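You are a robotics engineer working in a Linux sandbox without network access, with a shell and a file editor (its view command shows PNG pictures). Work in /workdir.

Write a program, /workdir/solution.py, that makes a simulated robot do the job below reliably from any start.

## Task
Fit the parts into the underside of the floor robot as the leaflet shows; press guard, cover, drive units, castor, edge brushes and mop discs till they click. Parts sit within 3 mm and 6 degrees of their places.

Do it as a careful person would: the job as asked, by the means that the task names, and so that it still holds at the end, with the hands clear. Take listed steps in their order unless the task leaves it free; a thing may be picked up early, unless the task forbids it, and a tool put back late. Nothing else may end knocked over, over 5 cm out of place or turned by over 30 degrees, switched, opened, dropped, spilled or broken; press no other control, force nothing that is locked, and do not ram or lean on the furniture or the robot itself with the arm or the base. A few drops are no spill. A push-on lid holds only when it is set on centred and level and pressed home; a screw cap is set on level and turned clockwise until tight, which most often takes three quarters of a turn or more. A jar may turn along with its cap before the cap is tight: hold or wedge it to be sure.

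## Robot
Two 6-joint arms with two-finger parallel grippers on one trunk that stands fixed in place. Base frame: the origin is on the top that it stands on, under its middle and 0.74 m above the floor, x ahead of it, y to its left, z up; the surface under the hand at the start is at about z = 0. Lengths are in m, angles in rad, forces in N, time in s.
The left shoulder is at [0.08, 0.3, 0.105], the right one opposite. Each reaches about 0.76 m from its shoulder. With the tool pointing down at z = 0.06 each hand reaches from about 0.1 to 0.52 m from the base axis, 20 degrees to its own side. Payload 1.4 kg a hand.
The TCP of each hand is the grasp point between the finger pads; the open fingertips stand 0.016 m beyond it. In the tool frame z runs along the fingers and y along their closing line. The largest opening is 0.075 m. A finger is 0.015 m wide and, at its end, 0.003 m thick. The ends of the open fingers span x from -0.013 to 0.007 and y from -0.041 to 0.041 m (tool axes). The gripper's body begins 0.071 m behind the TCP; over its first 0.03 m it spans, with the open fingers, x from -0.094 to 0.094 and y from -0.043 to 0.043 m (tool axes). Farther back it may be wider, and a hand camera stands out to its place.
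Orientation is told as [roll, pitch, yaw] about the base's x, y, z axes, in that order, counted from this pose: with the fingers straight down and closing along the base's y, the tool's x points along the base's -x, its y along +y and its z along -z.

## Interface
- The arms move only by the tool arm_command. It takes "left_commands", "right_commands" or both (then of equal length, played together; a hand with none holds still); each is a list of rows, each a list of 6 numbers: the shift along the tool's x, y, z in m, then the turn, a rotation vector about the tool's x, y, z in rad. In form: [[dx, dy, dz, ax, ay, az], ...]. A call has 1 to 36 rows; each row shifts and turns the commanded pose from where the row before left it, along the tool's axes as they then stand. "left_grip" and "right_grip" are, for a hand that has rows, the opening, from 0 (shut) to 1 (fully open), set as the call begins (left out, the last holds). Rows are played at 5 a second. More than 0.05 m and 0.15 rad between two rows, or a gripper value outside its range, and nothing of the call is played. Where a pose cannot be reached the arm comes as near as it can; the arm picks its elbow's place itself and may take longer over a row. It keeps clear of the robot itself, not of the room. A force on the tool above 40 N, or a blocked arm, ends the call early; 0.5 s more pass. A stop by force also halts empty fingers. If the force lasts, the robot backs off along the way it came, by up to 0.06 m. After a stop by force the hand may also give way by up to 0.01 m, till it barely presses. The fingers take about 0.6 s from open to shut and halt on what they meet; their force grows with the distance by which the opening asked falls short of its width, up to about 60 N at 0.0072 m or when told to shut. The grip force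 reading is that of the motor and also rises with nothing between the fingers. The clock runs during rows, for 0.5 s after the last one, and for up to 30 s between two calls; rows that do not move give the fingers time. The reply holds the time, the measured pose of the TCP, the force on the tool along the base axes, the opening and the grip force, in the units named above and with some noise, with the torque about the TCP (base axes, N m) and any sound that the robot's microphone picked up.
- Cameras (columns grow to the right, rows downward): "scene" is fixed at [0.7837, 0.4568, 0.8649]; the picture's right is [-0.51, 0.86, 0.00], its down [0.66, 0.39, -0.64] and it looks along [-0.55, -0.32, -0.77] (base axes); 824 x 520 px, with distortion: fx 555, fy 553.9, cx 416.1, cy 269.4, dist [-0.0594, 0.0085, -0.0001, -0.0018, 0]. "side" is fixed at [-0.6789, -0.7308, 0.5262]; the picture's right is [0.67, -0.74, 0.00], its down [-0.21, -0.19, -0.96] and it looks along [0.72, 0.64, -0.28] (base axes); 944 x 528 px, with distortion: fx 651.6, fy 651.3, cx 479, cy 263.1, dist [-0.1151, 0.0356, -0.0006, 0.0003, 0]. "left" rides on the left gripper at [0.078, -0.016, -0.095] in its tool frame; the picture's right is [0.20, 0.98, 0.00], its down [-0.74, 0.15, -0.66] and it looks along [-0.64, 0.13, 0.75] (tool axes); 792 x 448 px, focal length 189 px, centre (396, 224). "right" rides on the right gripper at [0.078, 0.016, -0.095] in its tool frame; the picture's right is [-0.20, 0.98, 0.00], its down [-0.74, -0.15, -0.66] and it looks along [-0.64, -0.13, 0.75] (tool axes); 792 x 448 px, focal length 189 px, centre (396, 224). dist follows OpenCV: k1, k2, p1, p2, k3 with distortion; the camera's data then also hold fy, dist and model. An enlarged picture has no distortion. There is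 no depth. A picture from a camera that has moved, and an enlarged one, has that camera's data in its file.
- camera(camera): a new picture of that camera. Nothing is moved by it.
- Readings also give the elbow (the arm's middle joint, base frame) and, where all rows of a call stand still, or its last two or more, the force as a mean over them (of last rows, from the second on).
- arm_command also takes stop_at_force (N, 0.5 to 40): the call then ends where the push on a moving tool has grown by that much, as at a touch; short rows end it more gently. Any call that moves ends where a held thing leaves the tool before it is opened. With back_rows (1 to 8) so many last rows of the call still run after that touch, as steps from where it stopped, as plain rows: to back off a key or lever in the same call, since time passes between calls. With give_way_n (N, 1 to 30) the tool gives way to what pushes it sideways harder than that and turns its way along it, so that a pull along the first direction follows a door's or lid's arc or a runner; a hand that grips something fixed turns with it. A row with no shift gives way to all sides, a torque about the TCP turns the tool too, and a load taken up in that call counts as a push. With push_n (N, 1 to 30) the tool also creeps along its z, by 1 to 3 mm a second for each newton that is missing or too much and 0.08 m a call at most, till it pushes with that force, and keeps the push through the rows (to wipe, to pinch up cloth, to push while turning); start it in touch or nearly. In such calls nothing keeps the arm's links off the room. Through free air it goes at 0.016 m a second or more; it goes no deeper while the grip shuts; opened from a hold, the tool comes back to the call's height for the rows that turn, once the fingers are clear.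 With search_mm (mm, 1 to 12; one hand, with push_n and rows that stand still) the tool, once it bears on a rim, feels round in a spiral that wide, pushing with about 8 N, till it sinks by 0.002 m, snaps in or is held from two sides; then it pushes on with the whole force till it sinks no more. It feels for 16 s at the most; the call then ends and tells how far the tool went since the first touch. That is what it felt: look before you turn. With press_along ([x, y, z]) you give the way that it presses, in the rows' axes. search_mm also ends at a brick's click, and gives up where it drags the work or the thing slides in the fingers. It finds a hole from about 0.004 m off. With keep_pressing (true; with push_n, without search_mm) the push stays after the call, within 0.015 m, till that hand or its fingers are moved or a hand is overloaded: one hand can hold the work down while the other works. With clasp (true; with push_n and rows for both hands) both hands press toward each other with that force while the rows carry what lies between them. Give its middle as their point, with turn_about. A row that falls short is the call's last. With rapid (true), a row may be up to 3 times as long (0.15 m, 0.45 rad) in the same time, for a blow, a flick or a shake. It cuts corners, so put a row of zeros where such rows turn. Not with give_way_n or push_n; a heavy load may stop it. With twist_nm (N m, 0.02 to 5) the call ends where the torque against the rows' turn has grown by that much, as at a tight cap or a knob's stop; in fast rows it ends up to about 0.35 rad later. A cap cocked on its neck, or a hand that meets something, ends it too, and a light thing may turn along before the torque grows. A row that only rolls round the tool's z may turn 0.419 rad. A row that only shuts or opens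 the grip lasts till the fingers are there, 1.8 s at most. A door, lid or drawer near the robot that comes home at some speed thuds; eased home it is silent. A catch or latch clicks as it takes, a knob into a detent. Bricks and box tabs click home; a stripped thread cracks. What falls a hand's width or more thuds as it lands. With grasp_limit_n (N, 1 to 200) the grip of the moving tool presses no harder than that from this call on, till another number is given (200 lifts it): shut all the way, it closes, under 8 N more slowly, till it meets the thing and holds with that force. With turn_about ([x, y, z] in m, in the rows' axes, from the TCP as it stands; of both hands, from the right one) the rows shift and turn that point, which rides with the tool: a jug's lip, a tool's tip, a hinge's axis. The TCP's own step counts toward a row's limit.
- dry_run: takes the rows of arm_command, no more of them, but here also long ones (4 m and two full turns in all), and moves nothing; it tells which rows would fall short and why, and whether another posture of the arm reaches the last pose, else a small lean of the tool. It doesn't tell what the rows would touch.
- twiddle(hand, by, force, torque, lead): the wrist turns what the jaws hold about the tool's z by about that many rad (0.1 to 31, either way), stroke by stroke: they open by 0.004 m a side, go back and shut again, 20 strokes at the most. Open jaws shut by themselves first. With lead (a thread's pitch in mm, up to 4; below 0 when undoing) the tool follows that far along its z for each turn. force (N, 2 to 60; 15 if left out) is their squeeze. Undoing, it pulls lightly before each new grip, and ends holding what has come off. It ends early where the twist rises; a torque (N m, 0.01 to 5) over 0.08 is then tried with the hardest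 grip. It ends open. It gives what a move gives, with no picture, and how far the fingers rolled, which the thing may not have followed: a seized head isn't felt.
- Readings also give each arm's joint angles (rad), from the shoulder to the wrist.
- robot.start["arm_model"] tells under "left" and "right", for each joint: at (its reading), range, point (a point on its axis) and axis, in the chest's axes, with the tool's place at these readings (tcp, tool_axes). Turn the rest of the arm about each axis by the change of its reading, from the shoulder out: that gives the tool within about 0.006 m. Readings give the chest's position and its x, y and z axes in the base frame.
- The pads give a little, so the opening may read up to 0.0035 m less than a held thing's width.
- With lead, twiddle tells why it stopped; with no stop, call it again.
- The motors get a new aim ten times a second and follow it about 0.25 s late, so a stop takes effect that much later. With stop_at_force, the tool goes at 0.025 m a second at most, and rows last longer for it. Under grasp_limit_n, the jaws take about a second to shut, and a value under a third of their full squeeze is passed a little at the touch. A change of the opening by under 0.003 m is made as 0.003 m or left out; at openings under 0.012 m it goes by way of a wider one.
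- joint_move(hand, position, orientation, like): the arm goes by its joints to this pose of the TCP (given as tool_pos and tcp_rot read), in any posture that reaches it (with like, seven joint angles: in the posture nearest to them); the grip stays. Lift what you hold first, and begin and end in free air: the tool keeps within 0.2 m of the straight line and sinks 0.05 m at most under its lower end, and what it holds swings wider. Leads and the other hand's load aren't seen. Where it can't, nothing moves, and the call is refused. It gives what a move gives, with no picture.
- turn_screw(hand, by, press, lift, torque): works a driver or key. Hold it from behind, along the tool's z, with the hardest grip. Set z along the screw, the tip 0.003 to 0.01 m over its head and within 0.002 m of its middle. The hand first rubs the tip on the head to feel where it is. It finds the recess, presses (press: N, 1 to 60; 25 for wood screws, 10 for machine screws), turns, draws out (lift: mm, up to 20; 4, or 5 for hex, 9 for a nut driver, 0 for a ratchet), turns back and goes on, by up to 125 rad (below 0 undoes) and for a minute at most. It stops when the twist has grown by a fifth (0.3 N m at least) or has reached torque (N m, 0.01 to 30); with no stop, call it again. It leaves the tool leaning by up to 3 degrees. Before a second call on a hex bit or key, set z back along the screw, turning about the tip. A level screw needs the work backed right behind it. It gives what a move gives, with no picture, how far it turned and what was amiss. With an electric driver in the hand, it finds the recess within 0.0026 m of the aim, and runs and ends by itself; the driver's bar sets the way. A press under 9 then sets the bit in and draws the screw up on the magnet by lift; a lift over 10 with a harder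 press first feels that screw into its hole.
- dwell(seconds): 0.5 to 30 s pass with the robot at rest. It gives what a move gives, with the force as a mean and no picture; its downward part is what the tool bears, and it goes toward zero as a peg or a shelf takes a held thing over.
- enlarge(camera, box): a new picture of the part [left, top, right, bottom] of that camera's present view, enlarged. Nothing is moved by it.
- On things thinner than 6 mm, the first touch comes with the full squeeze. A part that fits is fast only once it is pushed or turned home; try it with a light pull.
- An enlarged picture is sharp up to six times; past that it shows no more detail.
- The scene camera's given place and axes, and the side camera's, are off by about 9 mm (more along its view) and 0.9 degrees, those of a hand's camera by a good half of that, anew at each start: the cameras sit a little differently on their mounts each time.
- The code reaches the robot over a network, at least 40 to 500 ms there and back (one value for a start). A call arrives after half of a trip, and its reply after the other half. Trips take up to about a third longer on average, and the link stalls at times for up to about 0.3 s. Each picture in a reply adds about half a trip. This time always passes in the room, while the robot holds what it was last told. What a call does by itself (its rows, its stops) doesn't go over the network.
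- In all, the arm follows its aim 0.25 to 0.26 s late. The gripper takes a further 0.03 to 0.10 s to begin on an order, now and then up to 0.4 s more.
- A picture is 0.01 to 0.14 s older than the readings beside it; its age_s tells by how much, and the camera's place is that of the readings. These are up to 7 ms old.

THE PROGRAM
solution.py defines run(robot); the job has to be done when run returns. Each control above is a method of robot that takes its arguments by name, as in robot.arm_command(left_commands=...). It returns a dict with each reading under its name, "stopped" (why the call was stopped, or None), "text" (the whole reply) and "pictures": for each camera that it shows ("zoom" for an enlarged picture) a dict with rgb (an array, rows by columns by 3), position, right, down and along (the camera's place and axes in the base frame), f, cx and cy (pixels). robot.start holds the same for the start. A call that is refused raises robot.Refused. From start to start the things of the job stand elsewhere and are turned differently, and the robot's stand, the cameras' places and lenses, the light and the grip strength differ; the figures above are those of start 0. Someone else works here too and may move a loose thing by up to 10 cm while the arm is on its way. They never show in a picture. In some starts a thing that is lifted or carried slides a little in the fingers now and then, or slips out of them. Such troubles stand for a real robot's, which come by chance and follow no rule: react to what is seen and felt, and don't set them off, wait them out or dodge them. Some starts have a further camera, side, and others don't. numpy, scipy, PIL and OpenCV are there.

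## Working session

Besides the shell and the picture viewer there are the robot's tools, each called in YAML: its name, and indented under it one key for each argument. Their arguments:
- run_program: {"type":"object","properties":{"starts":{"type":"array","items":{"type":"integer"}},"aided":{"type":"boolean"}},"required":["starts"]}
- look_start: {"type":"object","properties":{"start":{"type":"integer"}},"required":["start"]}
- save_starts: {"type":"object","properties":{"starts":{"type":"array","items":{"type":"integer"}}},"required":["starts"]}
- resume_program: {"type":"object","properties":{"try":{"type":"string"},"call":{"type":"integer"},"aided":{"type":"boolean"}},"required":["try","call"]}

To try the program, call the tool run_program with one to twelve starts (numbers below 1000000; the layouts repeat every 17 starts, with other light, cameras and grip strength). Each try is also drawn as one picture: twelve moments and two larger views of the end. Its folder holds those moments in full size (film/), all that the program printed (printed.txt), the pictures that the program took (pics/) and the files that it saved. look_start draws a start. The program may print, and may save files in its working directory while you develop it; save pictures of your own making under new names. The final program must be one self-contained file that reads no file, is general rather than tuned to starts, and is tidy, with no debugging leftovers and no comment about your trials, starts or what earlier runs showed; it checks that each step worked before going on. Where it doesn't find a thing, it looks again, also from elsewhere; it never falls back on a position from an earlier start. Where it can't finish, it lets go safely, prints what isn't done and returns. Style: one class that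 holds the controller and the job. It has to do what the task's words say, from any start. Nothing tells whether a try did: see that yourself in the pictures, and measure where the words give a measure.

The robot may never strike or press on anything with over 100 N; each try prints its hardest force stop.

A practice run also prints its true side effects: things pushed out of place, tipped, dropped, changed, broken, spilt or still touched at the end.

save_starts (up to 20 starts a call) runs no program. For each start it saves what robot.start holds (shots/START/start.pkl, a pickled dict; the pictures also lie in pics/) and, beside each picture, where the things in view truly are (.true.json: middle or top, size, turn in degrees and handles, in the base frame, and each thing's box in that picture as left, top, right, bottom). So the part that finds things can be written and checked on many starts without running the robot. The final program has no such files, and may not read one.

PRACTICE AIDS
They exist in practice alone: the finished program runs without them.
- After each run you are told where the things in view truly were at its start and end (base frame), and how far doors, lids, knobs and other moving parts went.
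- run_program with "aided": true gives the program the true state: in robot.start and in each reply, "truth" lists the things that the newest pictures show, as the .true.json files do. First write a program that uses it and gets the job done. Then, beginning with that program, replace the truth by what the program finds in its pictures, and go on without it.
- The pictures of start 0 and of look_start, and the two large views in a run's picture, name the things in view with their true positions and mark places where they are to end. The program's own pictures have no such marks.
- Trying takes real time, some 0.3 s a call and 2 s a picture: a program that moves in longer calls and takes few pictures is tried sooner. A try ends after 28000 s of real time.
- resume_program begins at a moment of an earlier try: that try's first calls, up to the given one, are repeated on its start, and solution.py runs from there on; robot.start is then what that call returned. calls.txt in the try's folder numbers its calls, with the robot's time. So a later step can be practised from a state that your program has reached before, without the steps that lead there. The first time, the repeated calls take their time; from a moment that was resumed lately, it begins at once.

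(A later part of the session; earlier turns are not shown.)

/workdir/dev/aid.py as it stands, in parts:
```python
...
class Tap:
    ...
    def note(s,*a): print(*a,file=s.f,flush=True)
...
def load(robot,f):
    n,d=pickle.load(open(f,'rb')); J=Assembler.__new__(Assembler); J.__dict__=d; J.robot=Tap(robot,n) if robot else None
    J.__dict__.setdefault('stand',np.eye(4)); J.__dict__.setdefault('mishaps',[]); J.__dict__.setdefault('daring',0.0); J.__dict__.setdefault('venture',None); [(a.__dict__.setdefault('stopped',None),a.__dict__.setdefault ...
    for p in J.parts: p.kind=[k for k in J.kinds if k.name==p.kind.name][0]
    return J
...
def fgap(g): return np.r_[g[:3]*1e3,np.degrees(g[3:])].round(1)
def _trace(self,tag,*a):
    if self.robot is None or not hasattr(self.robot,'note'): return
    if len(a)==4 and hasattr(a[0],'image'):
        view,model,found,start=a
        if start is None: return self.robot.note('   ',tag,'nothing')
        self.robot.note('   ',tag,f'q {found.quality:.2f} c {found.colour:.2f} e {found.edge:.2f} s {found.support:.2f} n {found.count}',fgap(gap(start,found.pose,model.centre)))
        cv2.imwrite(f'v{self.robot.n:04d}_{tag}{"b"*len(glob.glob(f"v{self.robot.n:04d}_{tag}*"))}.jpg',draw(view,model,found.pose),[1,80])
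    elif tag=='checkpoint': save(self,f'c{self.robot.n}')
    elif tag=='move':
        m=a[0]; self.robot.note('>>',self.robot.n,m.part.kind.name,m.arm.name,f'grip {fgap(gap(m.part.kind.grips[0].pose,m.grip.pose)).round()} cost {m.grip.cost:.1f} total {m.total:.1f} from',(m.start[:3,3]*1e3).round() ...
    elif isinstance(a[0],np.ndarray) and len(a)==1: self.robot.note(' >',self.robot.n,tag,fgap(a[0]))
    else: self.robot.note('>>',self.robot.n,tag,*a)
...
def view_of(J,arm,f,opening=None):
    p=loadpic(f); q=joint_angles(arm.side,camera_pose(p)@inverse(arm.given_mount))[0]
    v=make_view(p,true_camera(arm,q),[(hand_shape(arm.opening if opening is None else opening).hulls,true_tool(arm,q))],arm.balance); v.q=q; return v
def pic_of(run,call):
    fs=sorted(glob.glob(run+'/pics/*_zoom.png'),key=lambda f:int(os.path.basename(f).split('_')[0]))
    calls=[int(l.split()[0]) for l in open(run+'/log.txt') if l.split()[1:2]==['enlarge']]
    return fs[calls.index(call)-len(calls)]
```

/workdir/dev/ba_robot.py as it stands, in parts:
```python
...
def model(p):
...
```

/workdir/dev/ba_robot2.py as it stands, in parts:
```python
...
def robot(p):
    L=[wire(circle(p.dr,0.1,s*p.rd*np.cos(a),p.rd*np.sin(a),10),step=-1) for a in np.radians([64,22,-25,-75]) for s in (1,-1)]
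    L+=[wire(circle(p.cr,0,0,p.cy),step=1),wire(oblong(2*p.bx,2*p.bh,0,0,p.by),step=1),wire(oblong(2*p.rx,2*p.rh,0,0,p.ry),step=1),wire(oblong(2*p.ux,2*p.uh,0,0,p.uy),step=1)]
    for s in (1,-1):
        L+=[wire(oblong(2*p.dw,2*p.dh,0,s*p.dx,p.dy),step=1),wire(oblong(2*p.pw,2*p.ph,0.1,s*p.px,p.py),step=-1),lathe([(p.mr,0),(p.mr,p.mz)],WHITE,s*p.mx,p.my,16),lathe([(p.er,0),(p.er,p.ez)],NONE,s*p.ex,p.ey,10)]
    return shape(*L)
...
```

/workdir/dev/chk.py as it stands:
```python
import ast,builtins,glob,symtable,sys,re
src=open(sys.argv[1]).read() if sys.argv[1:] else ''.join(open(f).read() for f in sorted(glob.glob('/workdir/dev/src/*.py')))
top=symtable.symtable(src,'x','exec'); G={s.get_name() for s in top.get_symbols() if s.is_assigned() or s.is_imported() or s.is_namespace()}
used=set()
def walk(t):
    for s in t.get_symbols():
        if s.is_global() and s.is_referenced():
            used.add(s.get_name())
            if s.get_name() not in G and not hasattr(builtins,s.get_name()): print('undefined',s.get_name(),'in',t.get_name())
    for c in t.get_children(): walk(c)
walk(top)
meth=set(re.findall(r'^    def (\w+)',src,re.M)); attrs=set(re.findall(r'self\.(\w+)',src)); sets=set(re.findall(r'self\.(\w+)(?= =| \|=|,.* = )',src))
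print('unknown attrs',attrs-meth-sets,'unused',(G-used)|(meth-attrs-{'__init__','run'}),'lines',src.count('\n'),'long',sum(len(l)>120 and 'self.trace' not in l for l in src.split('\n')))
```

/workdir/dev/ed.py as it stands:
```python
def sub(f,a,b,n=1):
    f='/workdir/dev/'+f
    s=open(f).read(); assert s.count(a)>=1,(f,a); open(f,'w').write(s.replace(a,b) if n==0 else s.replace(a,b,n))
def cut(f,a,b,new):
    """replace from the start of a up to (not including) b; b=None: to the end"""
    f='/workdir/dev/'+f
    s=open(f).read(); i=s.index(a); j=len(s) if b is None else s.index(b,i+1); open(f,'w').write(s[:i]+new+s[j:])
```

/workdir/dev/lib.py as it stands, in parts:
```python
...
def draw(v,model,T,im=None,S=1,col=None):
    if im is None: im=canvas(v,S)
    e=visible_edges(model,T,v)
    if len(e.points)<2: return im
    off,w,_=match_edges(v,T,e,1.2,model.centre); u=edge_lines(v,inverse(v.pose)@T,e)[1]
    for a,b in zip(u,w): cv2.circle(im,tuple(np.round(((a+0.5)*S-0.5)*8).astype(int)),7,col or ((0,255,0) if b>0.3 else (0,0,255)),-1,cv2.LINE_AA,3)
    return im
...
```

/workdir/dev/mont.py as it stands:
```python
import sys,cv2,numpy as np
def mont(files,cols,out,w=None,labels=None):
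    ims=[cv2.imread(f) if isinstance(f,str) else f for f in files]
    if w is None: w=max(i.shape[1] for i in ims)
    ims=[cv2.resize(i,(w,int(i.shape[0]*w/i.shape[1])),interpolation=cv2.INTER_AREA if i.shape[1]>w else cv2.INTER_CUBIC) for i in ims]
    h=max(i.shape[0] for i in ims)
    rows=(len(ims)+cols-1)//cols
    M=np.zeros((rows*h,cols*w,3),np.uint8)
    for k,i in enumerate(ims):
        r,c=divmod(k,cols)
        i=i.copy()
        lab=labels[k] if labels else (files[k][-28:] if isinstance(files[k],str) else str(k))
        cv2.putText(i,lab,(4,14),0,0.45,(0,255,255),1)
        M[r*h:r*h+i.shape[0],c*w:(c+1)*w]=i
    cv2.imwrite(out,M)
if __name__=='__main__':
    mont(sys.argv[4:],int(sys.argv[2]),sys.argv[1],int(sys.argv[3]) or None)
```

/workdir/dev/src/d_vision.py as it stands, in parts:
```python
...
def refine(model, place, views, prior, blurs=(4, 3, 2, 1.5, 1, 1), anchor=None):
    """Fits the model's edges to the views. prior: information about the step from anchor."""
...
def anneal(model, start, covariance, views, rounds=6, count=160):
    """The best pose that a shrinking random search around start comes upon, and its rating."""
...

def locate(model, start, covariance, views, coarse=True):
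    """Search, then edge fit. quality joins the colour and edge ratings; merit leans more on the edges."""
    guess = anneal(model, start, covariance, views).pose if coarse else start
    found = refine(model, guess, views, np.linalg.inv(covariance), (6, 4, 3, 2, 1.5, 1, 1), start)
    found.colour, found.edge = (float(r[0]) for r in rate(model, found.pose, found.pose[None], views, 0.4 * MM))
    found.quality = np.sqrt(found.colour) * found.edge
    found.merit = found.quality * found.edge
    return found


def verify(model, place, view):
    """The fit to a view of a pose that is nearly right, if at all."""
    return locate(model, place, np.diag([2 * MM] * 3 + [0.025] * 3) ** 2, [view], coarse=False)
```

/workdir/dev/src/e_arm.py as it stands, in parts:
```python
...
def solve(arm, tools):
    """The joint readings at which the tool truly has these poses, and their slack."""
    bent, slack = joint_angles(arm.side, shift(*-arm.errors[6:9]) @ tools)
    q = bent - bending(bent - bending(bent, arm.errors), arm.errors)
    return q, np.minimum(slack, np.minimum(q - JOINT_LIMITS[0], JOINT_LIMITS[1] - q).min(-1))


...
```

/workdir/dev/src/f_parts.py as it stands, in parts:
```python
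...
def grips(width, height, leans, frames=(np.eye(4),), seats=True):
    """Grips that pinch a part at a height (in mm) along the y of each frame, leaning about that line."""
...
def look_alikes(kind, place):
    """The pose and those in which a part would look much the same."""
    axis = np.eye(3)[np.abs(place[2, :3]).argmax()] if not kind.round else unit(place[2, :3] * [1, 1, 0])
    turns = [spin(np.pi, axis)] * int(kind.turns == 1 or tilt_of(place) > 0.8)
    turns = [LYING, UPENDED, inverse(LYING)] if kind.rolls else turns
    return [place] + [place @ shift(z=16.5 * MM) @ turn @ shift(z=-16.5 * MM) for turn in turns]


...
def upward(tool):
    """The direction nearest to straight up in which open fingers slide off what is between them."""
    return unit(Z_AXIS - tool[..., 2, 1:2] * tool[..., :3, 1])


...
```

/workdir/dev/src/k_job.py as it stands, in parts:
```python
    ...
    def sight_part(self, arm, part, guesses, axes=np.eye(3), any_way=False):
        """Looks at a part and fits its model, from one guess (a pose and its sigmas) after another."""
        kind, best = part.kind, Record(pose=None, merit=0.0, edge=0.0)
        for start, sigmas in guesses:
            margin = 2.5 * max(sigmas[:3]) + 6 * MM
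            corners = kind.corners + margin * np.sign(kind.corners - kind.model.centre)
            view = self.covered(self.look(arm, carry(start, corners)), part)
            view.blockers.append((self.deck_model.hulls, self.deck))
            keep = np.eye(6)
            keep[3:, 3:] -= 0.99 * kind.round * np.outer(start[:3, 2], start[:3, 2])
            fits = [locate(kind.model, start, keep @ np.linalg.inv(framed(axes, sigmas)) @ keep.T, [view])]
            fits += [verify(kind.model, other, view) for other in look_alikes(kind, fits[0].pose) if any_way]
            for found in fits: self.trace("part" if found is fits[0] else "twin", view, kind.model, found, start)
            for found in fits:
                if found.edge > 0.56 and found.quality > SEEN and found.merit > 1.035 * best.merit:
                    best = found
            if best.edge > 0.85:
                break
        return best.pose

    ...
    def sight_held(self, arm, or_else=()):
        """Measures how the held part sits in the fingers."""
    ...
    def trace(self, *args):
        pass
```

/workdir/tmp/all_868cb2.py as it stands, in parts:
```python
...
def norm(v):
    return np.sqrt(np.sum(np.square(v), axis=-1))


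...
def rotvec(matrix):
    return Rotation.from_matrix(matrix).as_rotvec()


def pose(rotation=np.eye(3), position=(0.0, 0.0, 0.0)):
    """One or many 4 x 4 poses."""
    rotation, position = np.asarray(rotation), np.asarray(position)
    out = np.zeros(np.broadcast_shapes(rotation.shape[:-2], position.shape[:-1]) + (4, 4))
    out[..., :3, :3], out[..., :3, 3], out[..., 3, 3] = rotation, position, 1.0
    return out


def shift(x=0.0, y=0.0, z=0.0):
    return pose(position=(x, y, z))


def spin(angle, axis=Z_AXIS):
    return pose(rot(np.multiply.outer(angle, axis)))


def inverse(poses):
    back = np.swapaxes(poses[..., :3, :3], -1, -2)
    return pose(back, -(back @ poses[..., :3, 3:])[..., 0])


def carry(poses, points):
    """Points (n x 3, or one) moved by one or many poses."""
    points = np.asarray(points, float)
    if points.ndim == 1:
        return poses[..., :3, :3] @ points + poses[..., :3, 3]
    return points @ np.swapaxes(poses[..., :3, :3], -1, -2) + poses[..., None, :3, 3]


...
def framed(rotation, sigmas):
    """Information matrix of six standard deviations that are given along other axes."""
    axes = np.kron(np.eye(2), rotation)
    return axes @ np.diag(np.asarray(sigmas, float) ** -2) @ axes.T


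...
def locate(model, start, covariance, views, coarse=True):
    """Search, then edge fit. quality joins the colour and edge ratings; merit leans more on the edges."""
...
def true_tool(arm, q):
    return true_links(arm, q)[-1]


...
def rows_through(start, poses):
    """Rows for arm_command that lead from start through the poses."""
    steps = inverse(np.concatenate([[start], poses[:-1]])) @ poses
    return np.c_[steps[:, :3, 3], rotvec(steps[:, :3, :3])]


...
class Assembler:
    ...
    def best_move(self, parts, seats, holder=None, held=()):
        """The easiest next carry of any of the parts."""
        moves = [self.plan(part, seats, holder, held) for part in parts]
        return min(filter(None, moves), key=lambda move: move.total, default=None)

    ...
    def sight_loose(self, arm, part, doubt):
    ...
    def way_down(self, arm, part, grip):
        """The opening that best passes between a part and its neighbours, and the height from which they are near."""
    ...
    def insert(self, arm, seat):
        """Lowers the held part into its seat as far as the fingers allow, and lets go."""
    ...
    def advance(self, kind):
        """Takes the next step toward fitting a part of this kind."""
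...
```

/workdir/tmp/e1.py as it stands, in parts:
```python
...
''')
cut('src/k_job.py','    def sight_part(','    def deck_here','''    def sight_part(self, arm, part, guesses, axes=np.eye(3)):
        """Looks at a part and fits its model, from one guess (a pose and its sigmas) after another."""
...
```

View /workdir/tmp/m.png

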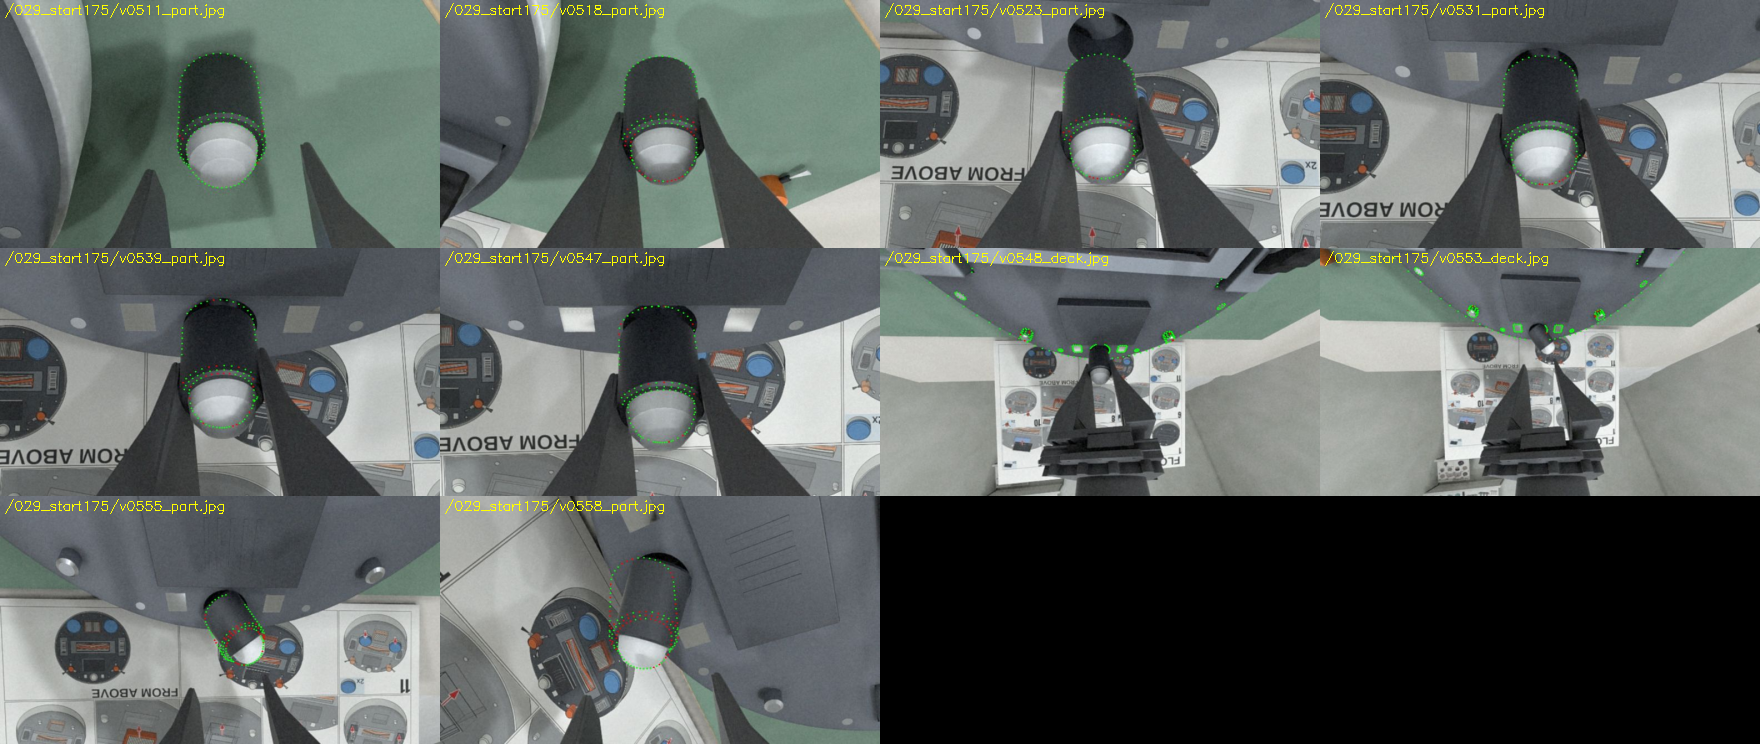

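```bash
cd /workdir; cat > dev/t.py <<'E'
import sys; sys.path.insert(0,'/workdir/dev')
from aid import *
run='runs/029_start175'; J=load(None,run+'/c503.pkl'); arm=J.arms[1]; p=[p for p in J.parts if p.kind.name=='castor'][0]; k=p.kind
g=[g for g in k.grips if abs(norm(rotvec((inverse(k.grips[0].pose)@g.pose)[:3,:3]))-.1745)<.01]
ims=[]
for call in (518,523,539,547):
    v=view_of(J,arm,pic_of(run,call),0.0275); tool=true_tool(arm,v.q)
    res=[]
    for gi,gg in enumerate(g):
      for dz in (-8,0,8):
        for a in (-.3,0,.3):
            start=tool@shift(z=PINCH+dz*MM)@spin(a,Y_AXIS)@shift(z=-PINCH)@inverse(gg.pose)
            sig=[4*MM,1*MM,4*MM,.05,.15,.05]; keep=np.eye(6); keep[3:,3:]-=.99*np.outer(start[:3,2],start[:3,2])
            f=locate(k.model,start,keep@np.linalg.inv(framed(tool[:3,:3],sig))@keep.T,[v]); h=inverse(tool)@f.pose
            res.append((round(f.merit,2),round(f.edge,2),(carry(h,[0,0,.022])*1e3).round(1),np.degrees(np.arcsin(h[:2,2])).round(1),f.pose))
    res.sort(key=lambda r:-r[0]); print(call,*[r[:4] for r in res[:4]],sep='\n   ')
    ims.append(draw(v,k.model,res[0][4]))
cv2.imwrite('tmp/m.png',np.vstack([np.hstack(ims[:2]),np.hstack(ims[2:])]))
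E
python dev/t.py
```

```text
518
   (np.float64(0.62), 0.92, array([-0. ,  0.5, 10.4]), array([-9.9,  0.2]))
   (np.float64(0.53), 0.8, array([-5.4, -1.4, 23.6]), array([-2.7,  4.4]))
   (np.float64(0.52), 0.79, array([-5.2, -1.3, 23.3]), array([-2.4,  4.3]))
   (np.float64(0.52), 0.82, array([2.7, 0.7, 9.4]), array([0.5, 0.7]))
523
   (np.float64(0.68), 0.91, array([-0. ,  0.5, 10.5]), array([-10. ,   0.1]))
   (np.float64(0.68), 0.91, array([-0. ,  0.5, 10.5]), array([-10.1,   0.1]))
   (np.float64(0.63), 0.85, array([-4.4, -0.7, 18.2]), array([-14.1,  -0.4]))
   (np.float64(0.63), 0.86, array([-4.4, -0.6, 18.2]), array([-14.1,  -0.6]))
539
   (np.float64(0.6), 0.87, array([-2.2, -0. , 18.2]), array([-20.4,  -1.4]))
   (np.float64(0.59), 0.85, array([-2.8, -0.3, 19.3]), array([-21.2,  -1.5]))
   (np.float64(0.58), 0.87, array([-0.5,  0.5, 14.8]), array([-17.8,  -1.4]))
   (np.float64(0.58), 0.85, array([-2.8, -0.2, 19.1]), array([-20.7,  -1.5]))
547
   (np.float64(0.66), 0.93, array([ 0. ,  0.5, 10.4]), array([-9.9, -0. ]))
   (np.float64(0.66), 0.93, array([ 0. ,  0.5, 10.4]), array([-9.9, -0. ]))
   (np.float64(0.65), 0.92, array([ 0.1,  0.5, 10.3]), array([-9.8,  0. ]))
   (np.float64(0.61), 0.88, array([-1.8,  0. , 11.2]), array([-6.8,  1.1]))
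```

View /workdir/tmp/m.png

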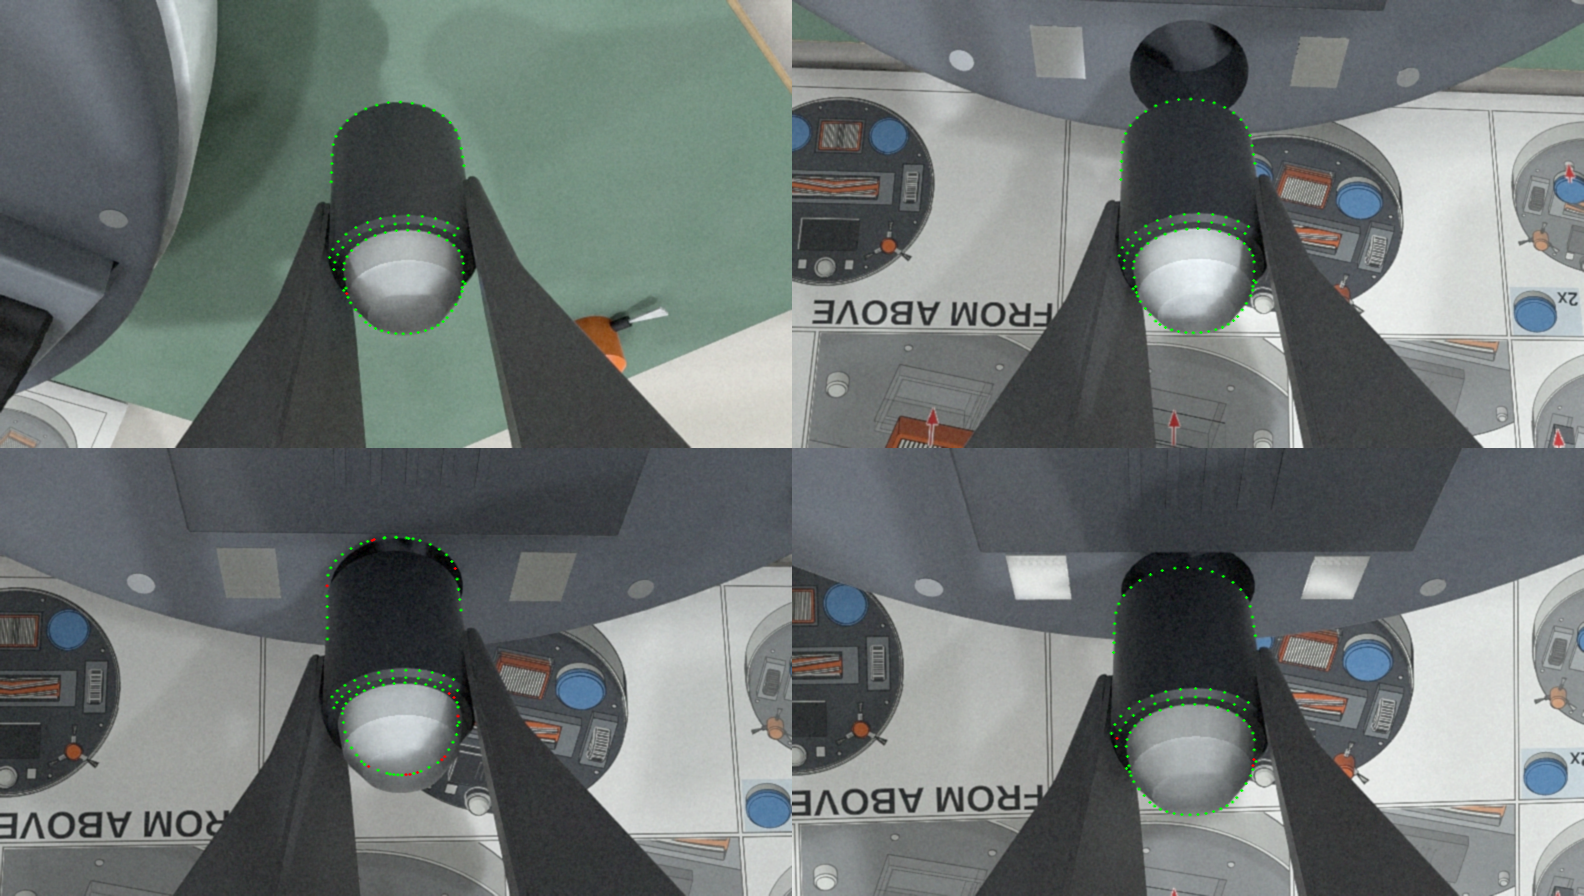

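```bash
cd /workdir/dev; cat > e.py <<'E'
from ed import *
cut('src/d_vision.py','def locate','    found.colour','''def locate(model, start, covariance, views, coarse=True, blur=6):
    """Search, then edge fit. quality joins the colour and edge ratings; merit leans more on the edges."""
    guess = anneal(model, start, covariance, views).pose if coarse else start
    found = refine(model, guess, views, np.linalg.inv(covariance), np.minimum((6, 4, 3, 2, 1.5, 1, 1), blur), start)
''')
sub('src/k_job.py','''            fits = [locate(kind.model, start, keep @ np.linalg.inv(framed(axes, sigmas)) @ keep.T, [view])]
            fits += [verify(kind.model, other, view) for other in look_alikes(kind, fits[0].pose) if any_way]
            for found in fits: self.trace("part" if found is fits[0] else "twin", view, kind.model, found, start)
''','''            covariance = keep @ np.linalg.inv(framed(axes, sigmas)) @ keep.T
            fits = [locate(kind.model, start, covariance, [view], coarse=False, blur=2),
                    locate(kind.model, start, covariance, [view])]
            likeliest = max(fits, key=lambda found: found.merit).pose
            fits += [verify(kind.model, other, view) for other in look_alikes(kind, likeliest) if any_way]
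''')
sub('src/k_job.py','''1.035 * best.merit:
                    best = found
''','''1.04 * best.merit:
                    best = found
            self.trace("part", view, kind.model, best if any(best is f for f in fits) else fits[1], start, [round(float(f.merit), 2) for f in fits])
''')
sub('aid.py',"if len(a)==4 and hasattr(a[0],'image'):\n        view,model,found,start=a","if len(a)>=4 and hasattr(a[0],'image'):\n        view,model,found,start=a[:4]")
sub('aid.py',"fgap(gap(start,found.pose,model.centre)))","fgap(gap(start,found.pose,model.centre)),*a[4:])")
E
python e.py; python chk.py; cd ..; cat > dev/t.py <<'E'
import sys; sys.path.insert(0,'/workdir/dev')
from aid import *
run='runs/029_start175'; J=load(None,run+'/c503.pkl'); arm=J.arms[1]; p=[p for p in J.parts if p.kind.name=='castor'][0]; k=p.kind
g=[g for g in k.grips if abs(norm(rotvec((inverse(k.grips[0].pose)@g.pose)[:3,:3]))-.1745)<.01]
g=[x for x in g if inverse(x.pose)[0,2]<0][0]
arm.part=p; arm.held=inverse(g.pose); arm.width=.029; arm.opening=.0275
J.trace=lambda tag,view,model,f,start,m: print('   ',f'e{f.edge:.2f}',m)
for call in (518,523,531,539,547):
    v=view_of(J,arm,pic_of(run,call),0.0275); arm.q=v.q; J.look=lambda a,pts:v
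    J.sight_held(arm); h=arm.held; print(call,(carry(h,[0,0,.022])*1e3).round(1),np.degrees(np.arcsin(h[:2,2])).round(1))
E
python dev/t.py
```

```text
unknown attrs set() unused {'misfit', 'Assembler', 'section'} lines 1972 long 14
    e0.92 [0.62, 0.49]
518 [-0.1  0.5 10.4] [-9.9  0.2]
    e0.92 [0.68, 0.68]
523 [-0.1  0.5 10.5] [-10.1   0.1]
    e0.93 [0.68, 0.55]
531 [ 0.   0.5 10.4] [-10.    0.1]
    e0.92 [0.62, 0.52]
539 [-0.   0.5 10.4] [-9.9 -0.1]
    e0.93 [0.66, 0.66]
547 [ 0.   0.5 10.4] [-9.9 -0. ]
```

```bash
cd /workdir; cat > dev/stat3.py <<'E'
import glob,re,sys,collections,numpy as np
D=collections.defaultdict(list)
for f in sorted(sum([glob.glob('/workdir/runs/%s/log.txt'%a) for a in sys.argv[1:]],[])):
    k=None
    for l in open(f):
        m=re.match(r'>> \d+ (.*) (left|right) grip',l)
        if m: k=m.group(1)
        m=re.match(r' > (\d+) down \[(.*)\]',l)
        if m: D[k].append((float(m.group(2).split()[2]),f.split('/')[3][-3:]+':'+m.group(1)))
for k,v in D.items():
    v.sort(); print(f'{k:14s}',len(v),np.percentile([a for a,_ in v],[10,50,75]).round(1),v[-4:])
E
python dev/stat3.py '026*' '028*' '029*'; sed -n '/^>> 566 castor/,/^>> 706/p' runs/029_start183/log.txt | grep -E "^ ?>| part |heard" | sed 's/  */ /g' | cut -c1-90 | tail -42
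```

```text
brush roller   27 [-4.  -2.8 -2.2] [(-1.6, '171:331'), (-1.3, '179:153'), (-1.2, '177:207'), (-0.8, '183:158')]
roller guard   27 [0.6 1.1 1.4] [(1.5, '183:191'), (1.8, '142:206'), (1.8, '168:172'), (2.6, '149:184')]
battery        26 [-4.6 -3.  -2.4] [(-2.1, '177:283'), (-2.1, '183:233'), (-1.5, '179:213'), (9.7, '161:443')]
battery cover  25 [-1.5 -0.1  1.1] [(1.6, '141:247'), (2.8, '163:355'), (3.4, '161:370'), (3.6, '148:284')]
drive unit     47 [-4.6 -3.2 -2.6] [(-1.8, '179:298'), (-1.6, '140:480'), (-1.5, '177:444'), (-1.5, '179:374')]
castor         25 [-4.2 -2.7 -1.8] [(-1.3, '177:656'), (13.2, '175:550'), (13.9, '175:627'), (14.0, '175:739')]
dust box       22 [-3.6 -2.1 -1.8] [(-1.4, '177:713'), (-0.9, '141:517'), (-0.9, '168:603'), (0.3, '143:576')]
filter         22 [0.2 1.  2. ] [(2.7, '167:649'), (2.7, '177:769'), (2.8, '170:654'), (5.1, '164:576')]
edge brush     44 [-0.2  0.5  0.9] [(1.4, '140:723'), (1.4, '148:685'), (1.4, '170:725'), (1.8, '174:940')]
mop disc       44 [0.6 1.  1.3] [(1.6, '143:766'), (1.7, '164:729'), (1.7, '167:763'), (1.8, '162:768')]
>> 566 castor right grip [ 0. -7. -3. 45. 0. 0.] cost 0.0 total 3.9 from [ 466. -121. 26.]
 part q 0.68 c 0.54 e 0.92 s 0.72 n 144 [ 1.3 -1.4 -1.4 -0.3 0.2 -1.3]
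 part q 0.68 c 0.52 e 0.95 s 0.69 n 149 [-0.2 0.1 -0.8 0. -0. 0.1]
 part q 0.57 c 0.37 e 0.94 s 0.68 n 130 [-0.2 0.2 -0.5 0.4 -0.2 -0.3]
 part q 0.81 c 0.73 e 0.95 s 0.81 n 130 [ 0. 0. -0. 0. -0. 0.]
>> 590 castor left grip [ -0. 2. 1. -10. -0. 0.] cost 0.0 total 1.3 from [ 120. -120. 0.] 
 part q 0.84 c 0.85 e 0.91 s 0.78 n 135 [-1.3 -6.9 6.6 -1.1 0.7 -0. ]
 part q 0.85 c 0.81 e 0.94 s 0.78 n 133 [ 0.8 0. 0.4 -0.1 0.1 -0. ]
 part q 0.77 c 0.72 e 0.91 s 0.80 n 99 [-0.3 -0.2 0.1 -0.1 0.1 0. ]
 part q 0.79 c 0.74 e 0.92 s 0.79 n 99 [ 0.2 -0. -0.2 0. 0.2 -0. ]
 > 612 miss [ 0.3 -1.3 -21.6 0.2 0.5 -0.6]
 part q 0.80 c 0.75 e 0.92 s 0.78 n 98 [ 0.1 -0.1 -0.1 -0.2 -0. 0. ]
 > 619 miss [-0.9 -1.5 -0.7 0.2 0.1 -0.1]
 part q 0.78 c 0.72 e 0.92 s 0.78 n 98 [ 0.1 0. -0.1 0.1 0.1 -0. ]
 > 626 miss [-0.8 -0.6 -0.8 0.4 0.1 -0. ]
 > 627 dipped [ 0.5 0.9 0.2 -0.2 0.4 0. ]
 part q 0.77 c 0.71 e 0.92 s 0.77 n 98 [ 0.1 -0.1 -0.1 -0.1 0.1 0. ]
 > 634 miss [ 2.5 -2.3 -4.8 0.1 -0.5 -0.1]
 part q 0.79 c 0.76 e 0.91 s 0.80 n 82 [-0.1 -0. 0.6 -0.3 -1.2 0. ]
 > 641 miss [ 2.7 -2.2 3.5 -0.1 1. -0.1]
 part q 0.76 c 0.68 e 0.92 s 0.77 n 99 [-0.3 0.1 -0. 0.7 0.9 -0. ]
 > 648 miss [ 2.4 0.7 1.3 -0.3 -1.2 0.2]
 part q 0.78 c 0.74 e 0.91 s 0.78 n 99 [-0.3 0. 0.4 -0.1 -0.2 0. ]
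 > 655 miss [ 1. 0.5 -1.8 0.3 0.5 -0. ]
 > 656 dipped [-1.6 -0.3 3.7 -0.2 -0.3 0. ]
 part q 0.76 c 0.69 e 0.91 s 0.77 n 99 [ 0.2 -0.1 -0.2 -0.2 0. 0. ]
 > 663 miss [ 3.5 -1.4 -6.7 0.3 0. -0.2]
 part q 0.78 c 0.74 e 0.91 s 0.79 n 99 [-0.1 0. 0. 0. 0.1 -0. ]
 > 670 miss [-0.9 -0.4 -1.1 0.3 0.3 -0.2]
 > 671 dipped [-1. 1.3 1.2 -0.2 0.3 0.2]
 part q 0.77 c 0.73 e 0.91 s 0.79 n 99 [-0. -0. 0.1 -0. -0.1 0. ]
 > 678 miss [ 2.4 -2.3 -7.5 0.1 0.3 -0.2]
 part q 0.77 c 0.73 e 0.90 s 0.77 n 99 [ 0. -0. -0.1 -0. 0.1 -0. ]
 > 685 miss [-0.6 -0.8 0.9 0.1 0.2 -0.1]
 > 686 dipped [-1.6 1.6 -0.9 0.1 0.4 0.1]
 part q 0.78 c 0.72 e 0.92 s 0.78 n 99 [-0. -0. 0. -0.1 0. 0. ]
 > 693 miss [ 4. -2.4 -4.6 0.1 -0.1 -0.2]
 part q 0.76 c 0.71 e 0.91 s 0.78 n 99 [-0. 0.1 0. 0.2 0. 0. ]
 > 700 miss [-0.9 -0.1 -0.2 0.2 0.6 -0. ]
 > 701 dipped [ 1.2 0.5 3. -0.3 -0.6 0.1]
>> 706 TROUBLE the castor does not go in
```

```bash
cd /workdir; cat > dev/stat4.py <<'E'
import glob,re,sys,collections,numpy as np
D=collections.defaultdict(list); X=collections.defaultdict(list)
for f in sorted(sum([glob.glob('/workdir/runs/%s/log.txt'%a) for a in sys.argv[1:]],[])):
    k=None;n=0
    for l in open(f):
        m=re.match(r'>> \d+ (.*) (left|right) grip',l)
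        if m: k=m.group(1); n=0
        if re.match(r' > \d+ dipped',l): n+=1
        if re.match(r' > \d+ down',l): D[k].append(n)
        if 'does not go in' in l: D[k].append(9)
for k,v in D.items(): print(f'{k:14s}',sorted(collections.Counter(v).items()))
E
python dev/stat4.py '026*' '028*' '029*'; cat runs/02[689]*/printed.txt | grep -E "^(Trying|Stopping)" | sed -E 's/(brush roller|roller guard|battery cover|battery|drive unit|castor|dust box|filter|edge brush|mop disc)/X/' | sort | uniq -c | sort -rn
```

```text
brush roller   [(1, 27)]
roller guard   [(1, 26), (2, 1), (9, 1)]
battery        [(1, 23), (2, 2), (5, 1)]
battery cover  [(1, 22), (2, 1), (3, 1), (4, 1), (9, 1)]
drive unit     [(1, 44), (2, 1), (3, 1), (5, 1)]
castor         [(1, 21), (2, 2), (3, 1), (4, 1), (9, 1)]
dust box       [(1, 22)]
filter         [(1, 21), (2, 1)]
edge brush     [(1, 43), (2, 1), (9, 1)]
mop disc       [(1, 42), (2, 2)]
     24 Trying again: the X is not held as it should be.
     23 Trying again: the fingers do not get around the X.
     18 Trying again: the floor robot was not found.
      5 Stopping: the X could not be fitted.
      4 Trying again: the X is not where it was.
      4 Trying again: the X does not go in.
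      3 Trying again: the right arm was stopped on its way.
      2 Trying again: the right arm does not get where it should.
      2 Trying again: the left arm does not get where it should.
      1 Trying again: the left arm was stopped on its way.
      1 Trying again: the X is not in its place.
```

```bash
cd /workdir; sed -n '/^>> 495 drive/,/^>> 537/p' runs/029_start174/log.txt | grep -vE "enlarge|checkpoint|twin" | sed 's/arm_command //; s/[a-z]*_commands=/n/; s/  */ /g' | cut -c1-120;  sed -n '/^>> 553 drive/,/^>> 593/p' runs/029_start174/log.txt | grep -vE "enlarge|checkpoint|twin" | sed 's/arm_command //; s/[a-z]*_commands=/n/; s/  */ /g' | cut -c1-120 | tail -32
```

```text
>> 495 drive unit left grip [ 7. 0. -4. 35. 35. 85.] cost 0.4 total 4.4 from [ 253. -223. 26.] tilt 90 to [420. 440. 12.
496 n20 z 265.2 F [0.3, 0.9, -2.2] op 0.0614 0.1 
497 n36 z 104.8 F [-1.2, 2.3, -1.0] op 0.075 0.1 
498 n7 z 91.0 F [-0.3, 3.8, -1.4] op 0.075 0.0 
 part q 0.73 c 0.64 e 0.91 s 0.79 n 113 [ 1. -4.4 6.3 -0.3 0.8 0.4]
500 n7 z 81.2 F [0.6, -0.2, 1.9] op 0.075 0.2 
501 n3 z 76.7 F [1.3, -0.7, 0.3] op 0.075 0.1 
502 n3 z 74.0 F [-0.9, -0.1, 1.5] op 0.075 0.1 
503 n3 z 73.7 F [-0.9, 1.5, 0.3] op 0.075 0.1 
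504 n3 z 73.8 F [-0.2, 0.3, 0.4] op 0.075 0.0 
505 n3 z 73.4 F [0.0, -0.3, 0.9] op 0.075 0.1 
 part q 0.70 c 0.61 e 0.90 s 0.78 n 113 [ 0.3 0.2 -0.1 0. 0.2 -0.2]
507 n5 z 82.5 F [0.2, -0.3, 0.7] op 0.075 0.1 
508 n3 z 80.7 F [1.1, -1.5, 0.6] op 0.075 0.1 
509 n3 z 76.1 F [0.8, -1.4, 0.7] op 0.075 0.1 
510 n3 z 72.6 F [-0.3, -1.5, 1.3] op 0.075 0.0 
511 n3 z 72.4 F [-0.2, -0.6, 0.3] op 0.075 0.0 
512 n3 z 72.5 F [0.4, 0.0, 0.9] op 0.075 0.1 
 part q 0.72 c 0.64 e 0.90 s 0.78 n 113 [-0. -0. 0.2 -0.1 -0.1 0.1]
514 n9 z 55.9 F [0.7, -0.3, 1.0] op 0.075 0.1 
515 n3 z 48.1 F [0.6, -0.7, 2.4] op 0.075 0.1 
516 n8 z 85.6 F [-1.2, 1.0, -1.5] op 0.075 0.0 
>> 516 TROUBLE the fingers do not get around the drive unit
517 n8 z 177.1 F [0.9, -2.7, 0.4] op 0.075 0.1 
518 n33 z 187.2 F [1.1, -1.4, 0.6] op 0.075 0.0 
 deck q 0.72 c 0.67 e 0.88 s 0.84 n 400 [-0.1 0.1 -0.5 0.3 -0.2 0. ]
>> 520 drive unit left grip [ 7. 0. -4. 35. 35. 85.] cost 0.4 total 5.1 from [ 254. -227. 26.] tilt 90 to [420. 440. 12.
521 n35 z 157.6 F [-0.5, 3.3, -0.3] op 0.075 0.1 
522 n7 z 92.5 F [-1.3, 3.5, -1.6] op 0.075 0.1 
 part q 0.73 c 0.65 e 0.91 s 0.80 n 113 [-0.5 -1.4 6.2 -0.2 0.8 -2.3]
524 n8 z 80.3 F [-0.2, 0.0, 0.9] op 0.075 0.0 
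525 n3 z 74.1 F [-0.4, -1.5, 0.8] op 0.075 0.0 
526 n3 z 72.9 F [1.1, -0.8, 0.5] op 0.075 0.1 
527 n3 z 73.0 F [-0.1, -0.9, -0.3] op 0.075 0.0 
528 n3 z 72.8 F [-0.3, -0.8, 0.4] op 0.075 0.1 
529 n3 z 73.0 F [0.8, -0.8, 0.7] op 0.075 0.2 
 part q 0.73 c 0.65 e 0.91 s 0.79 n 113 [ 0.7 -0.2 0.8 -0.2 0.2 0.2]
531 n9 z 55.5 F [-0.5, -0.4, 0.9] op 0.075 0.0 
532 n3 z 50.7 F [1.7, -0.9, 1.5] op 0.075 0.0 
533 n8 z 92.6 F [0.1, -1.1, -0.7] op 0.075 0.0 
>> 533 TROUBLE the fingers do not get around the drive unit
534 n29 z 261.0 F [1.3, -0.6, 1.5] op 0.075 0.0 
535 n9 z 186.3 F [-0.3, -0.1, 0.5] op 0.075 0.1 
 deck q 0.74 c 0.67 e 0.90 s 0.84 n 400 [-0.3 -0.5 -0.5 0.1 -0.1 0. ]
>> 537 drive unit right grip [ 10. -0. -6. 127. 0. 127.] cost 0.0 total 5.5 from [ 254. -229. 26.] tilt 90 to [ 210. -22
563 n3 z 76.2 F [-0.1, -0.2, 0.5] op 0.075 0.0 
 part q 0.74 c 0.65 e 0.92 s 0.76 n 114 [ 0.8 0.4 0. 0.2 -0.1 0.3]
565 n5 z 80.7 F [-0.3, -0.4, -0.3] op 0.075 0.0 
566 n3 z 79.5 F [0.6, -1.6, 1.4] op 0.075 0.0 
567 n3 z 76.9 F [-0.4, -1.7, 0.7] op 0.075 0.0 
568 n3 z 76.7 F [-0.8, 0.6, 1.6] op 0.075 0.1 
569 n3 z 76.5 F [0.4, -0.6, 0.8] op 0.075 0.1 
570 n3 z 76.2 F [0.1, 0.9, 0.1] op 0.075 0.1 
 part q 0.74 c 0.68 e 0.91 s 0.80 n 114 [ 0.9 0.1 -0.1 0. 0. -0.1]
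572 n5 z 81.5 F [0.2, 0.9, -0.8] op 0.075 0.1 
573 n3 z 79.9 F [0.2, -1.0, 0.5] op 0.075 0.1 
574 n3 z 79.7 F [0.2, -0.6, 0.5] op 0.075 0.1 
575 n3 z 79.4 F [0.4, -0.2, 0.6] op 0.075 0.0 
576 n3 z 77.9 F [-0.3, -0.8, 0.7] op 0.075 0.0 
577 n3 z 77.6 F [0.1, 0.0, 0.6] op 0.075 0.0 
 part q 0.71 c 0.60 e 0.92 s 0.78 n 113 [ 1.1 0.6 -0.2 -0.1 0.1 0.6]
579 n5 z 81.6 F [0.5, -1.6, -0.1] op 0.075 0.1 
580 n3 z 78.9 F [-0.1, -1.4, 0.3] op 0.075 0.0 
581 n3 z 77.5 F [0.7, -0.1, 0.6] op 0.075 0.0 
582 n3 z 76.4 F [-0.4, -0.7, -0.1] op 0.075 0.0 
583 n3 z 76.1 F [0.3, -0.8, 0.1] op 0.075 0.1 
584 n3 z 75.9 F [0.0, 0.6, 0.9] op 0.075 0.0 
 part q 0.70 c 0.60 e 0.91 s 0.79 n 114 [ 0.2 -0.3 0. 0. 0. 0.1]
586 n9 z 59.3 F [0.5, -0.5, 1.8] op 0.075 0.1 
587 n3 z 58.8 F [-0.1, -0.3, 3.4] op 0.075 0.0 
588 n8 z 99.5 F [-0.7, 1.2, -1.8] op 0.075 0.0 
>> 588 TROUBLE the fingers do not get around the drive unit
589 n36 z 217.7 F [1.5, 0.0, 1.5] op 0.075 0.1 
590 n4 z 216.9 F [0.5, 0.1, 0.5] op 0.075 0.1 
591 n4 z 187.2 F [1.1, 0.6, 1.5] op 0.075 0.1 
 deck q 0.72 c 0.66 e 0.88 s 0.83 n 400 [-1.4 -0.3 -1.2 0.3 0. -0.1]
>> 593 drive unit left grip [ 7. 0. -4. 35. 35. 85.] cost 0.4 total 5.4 from [ 214. -231. 26.] tilt 90 to [420. 440. 12.
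```

```bash
cd /workdir; cat > dev/t.py <<'E'
import sys; sys.path.insert(0,'/workdir/dev')
from aid import *
run='runs/029_start174'; J=load(None,run+'/c495.pkl'); arm=J.arms[0]; p=[p for p in J.parts if p.kind.name=='drive unit' and p.seat is None][0]; k=p.kind
J.trace=lambda *a:None
seats=[s for s in k.seats if not any(q.seat is not None and q.kind is k and norm(q.seat[:3,3]-s[:3,3])<.001 for q in J.parts)]
m=J.best_move([p],seats); p.pose=m.start; print(J.way_down(arm,p,m.grip))
for call in (499,506,513):
    v=view_of(J,arm,pic_of(run,call),0.075); arm.q=v.q; arm.opening=.075; J.look=lambda a,pts:v
    J.sight_loose(arm,p,.4); t=p.pose@m.grip.pose; print(call,v.q.round(2),fgap(gap(t,true_tool(arm,v.q))),solve(arm,t),upward(t).round(2),t[:3,2].round(2))
E
python dev/t.py; python dev/mont.py tmp/m.png 3 560 runs/029_start174/v0{499,506,513}_part.jpg; grep -n "JOINT_LIMITS =" -A3 dev/src/e_arm.py
```

```text
(0.075, np.float64(0.005))
499 [1.21 0.61 1.3  0.48 1.69 0.12] [ 6.7  1.1 55.2 -0.7 -0.6  0.1] (array([1.22, 0.67, 1.43, 0.31, 1.7 , 0.13]), np.float64(0.28011751258731726)) [0.01 0.01 1.  ] [ 0.35 -0.61 -0.71]
506 [1.22 0.64 1.32 0.43 1.67 0.13] [ 1.1 -5.4 37.5 -1.   0.2 -0.4] (array([1.22, 0.67, 1.43, 0.32, 1.69, 0.13]), np.float64(0.2794385558005187)) [0.02 0.01 1.  ] [ 0.34 -0.62 -0.71]
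513 [1.22 0.64 1.32 0.43 1.69 0.13] [ 2.8 -4.4 36.4 -0.7 -0.3 -0. ] (array([1.22, 0.67, 1.42, 0.32, 1.69, 0.14]), np.float64(0.27915379244485056)) [0.02 0.01 1.  ] [ 0.35 -0.61 -0.71]
5:JOINT_LIMITS = np.array([[-2.583, -1.535, 0.035, -1.535, 0.035, -2.059],
6-                         [3.019, 2.059, 3.054, 1.535, 3.106, 2.059]])
7-WRIST = np.array([-0.044, 0.0, -0.1663])
8-FULL_OPENING = 75 * MM
```

View /workdir/tmp/m.png

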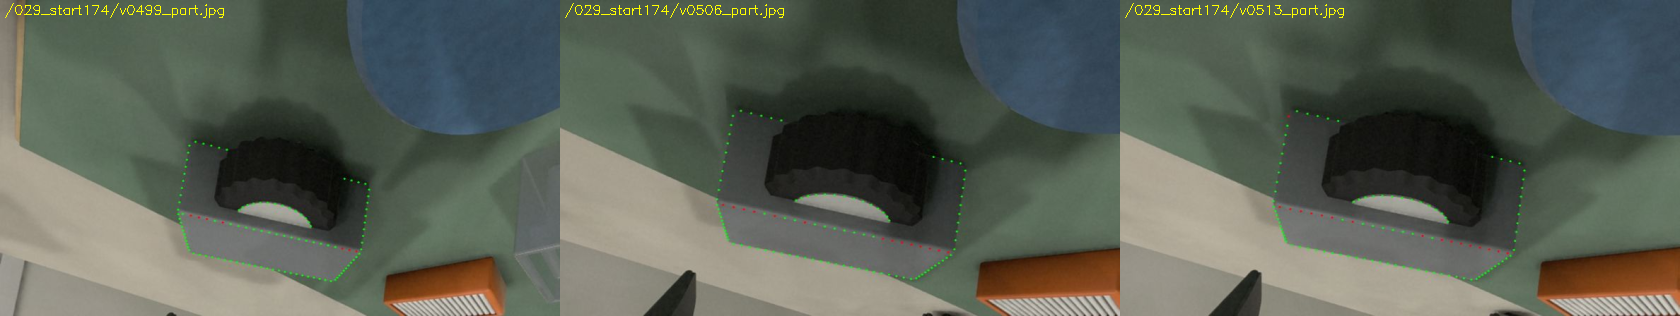

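```bash
cd /workdir; cat > solution.py <<'E'
import sys; sys.path.insert(0,'/workdir/dev')
from aid import *
def run(robot):
    J=load(robot,'/workdir/runs/029_start174/c495.pkl')
    play=J.play; n=[0]
    def p(arm,aims,*a,**k):
        q0=arm.q; r=play(arm,aims,*a,**k); n[0]+=1
        if arm.name=='left': J.robot.note('      lead',((arm.aim-arm.q)*1e3).round(),'moved',((arm.q-q0)*1e3).round(),arm.adrift)
        return r
    J.play=p
    try: J.advance(J.kinds[4])
    except RuntimeError as e: print(e)
E
```

```text
(no output)
```

resume_program:
  try: "029_start174"
  call: 495

```text
start 174: the program crashed; ended at 1174 s after 3 calls; force stops 0; side effects: none; picture: runs/030_start174/film.png
truly, at the start (base frame, m): floor robot middle [0.339, 0.09, 0.049], turned -90.0 degrees; brush roller middle [0.444, 0.361, 0.028], turned -90.0 degrees; battery pack middle [0.295, 0.305, 0.028], turned -90.0 degrees; dust box middle [0.327, -0.12, 0.029], turned -90.0 degrees; filter cassette middle [0.385, -0.209, 0.022], turned -96.0 degrees; roller guard middle [0.367, 0.402, 0.019], turned 86.0 degrees; battery cover middle [0.02, 0.159, 0.006], turned -113.0 degrees; drive unit middle [0.432, -0.099, 0.039], turned -90.0 degrees; edge brush middle [0.286, 0.436, 0.023], turned 77.0 degrees; mop disc middle [0.143, -0.219, 0.011], turned -110.0 degrees; drive unit middle [0.466, -0.151, 0.026], turned 74.0 degrees; edge brush middle [0.175, 0.46, 0.023], turned -58.0 degrees; mop disc middle [0.24, -0.138, 0.023], turned 76.0 degrees; ball castor middle [0.508, -0.345, 0.014], turned -71.0 degrees; floor robot board middle [0.331, 0.09, 0.006], turned -90.0 degrees; floor robot leaflet middle [0.605, 0.07, 0.133], turned -90.0 degrees
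truly, at the end (base frame, m): floor robot middle [0.339, 0.09, 0.049], turned -90.0 degrees; brush roller middle [0.337, 0.091, 0.076], turned -89.0 degrees; battery pack middle [0.407, 0.091, 0.066], turned -90.0 degrees; dust box middle [0.327, -0.12, 0.029], turned -90.0 degrees; filter cassette middle [0.385, -0.209, 0.022], turned -96.0 degrees; roller guard middle [0.337, 0.09, 0.081], turned 91.0 degrees; battery cover middle [0.407, 0.091, 0.08], turned -90.0 degrees; drive unit middle [0.336, -0.018, 0.077], turned -90.0 degrees; edge brush middle [0.286, 0.436, 0.023], turned 77.0 degrees; mop disc middle [0.143, -0.219, 0.011], turned -110.0 degrees; drive unit middle [0.257, -0.222, 0.026], turned 122.0 degrees; edge brush middle [0.175, 0.46, 0.023], turned -58.0 degrees; mop disc middle [0.24, -0.138, 0.023], turned 76.0 degrees; ball castor middle [0.508, -0.345, 0.014], turned -71.0 degrees; floor robot board middle [0.331, 0.09, 0.006], turned -90.0 degrees; scrubbing disc middle [-0.013, -0.24, -0.212], turned -90.0 degrees
truly, parts that move: teal card box right side turns from 90 (shut) to 0 (open) degrees: 0 at the start, 0 to 0 on the way, 0 at the end; teal card box right back ear turns from 90 (shut) to 0 (open) degrees: 0 at the start, 0 to 0 on the way, 0 at the end; teal card box right front ear turns from 90 (shut) to 0 (open) degrees: -0 at the start, -0 to -0 on the way, -0 at the end
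Traceback (most recent call last):
  File "solution.py", line 11, in run
    try: J.advance(J.kinds[4])
         ~~~~~~~~~^^^^^^^^^^^^
  File "/workdir/dev/../tmp/all_ac8bf9.py", line 1895, in advance
    if self.pick(move):
       ~~~~~~~~~^^^^^^
  File "/workdir/dev/../tmp/all_ac8bf9.py", line 1719, in pick
    self.sight_loose(arm, part, 1.0)
    ~~~~~~~~~~~~~~~~^^^^^^^^^^^^^^^^
  File "/workdir/dev/../tmp/all_ac8bf9.py", line 1660, in sight_loose
    place = self.sight_part(arm, part, guesses, any_way=doubt >= 1)
  File "/workdir/dev/../tmp/all_ac8bf9.py", line 1639, in sight_part
    view = self.covered(self.look(arm, carry(start, corners)), part)
                        ~~~~~~~~~^^^^^^^^^^^^^^^^^^^^^^^^^^^^
  File "/workdir/dev/../tmp/all_ac8bf9.py", line 1202, in look
    given, place = self.robot.start["pictures"][arm.name], true_camera(arm, arm.q)
                   ~~~~~~~~~~~~~~~~~~~~~~~~~~~~^^^^^^^^^^
KeyError: 'left'
```

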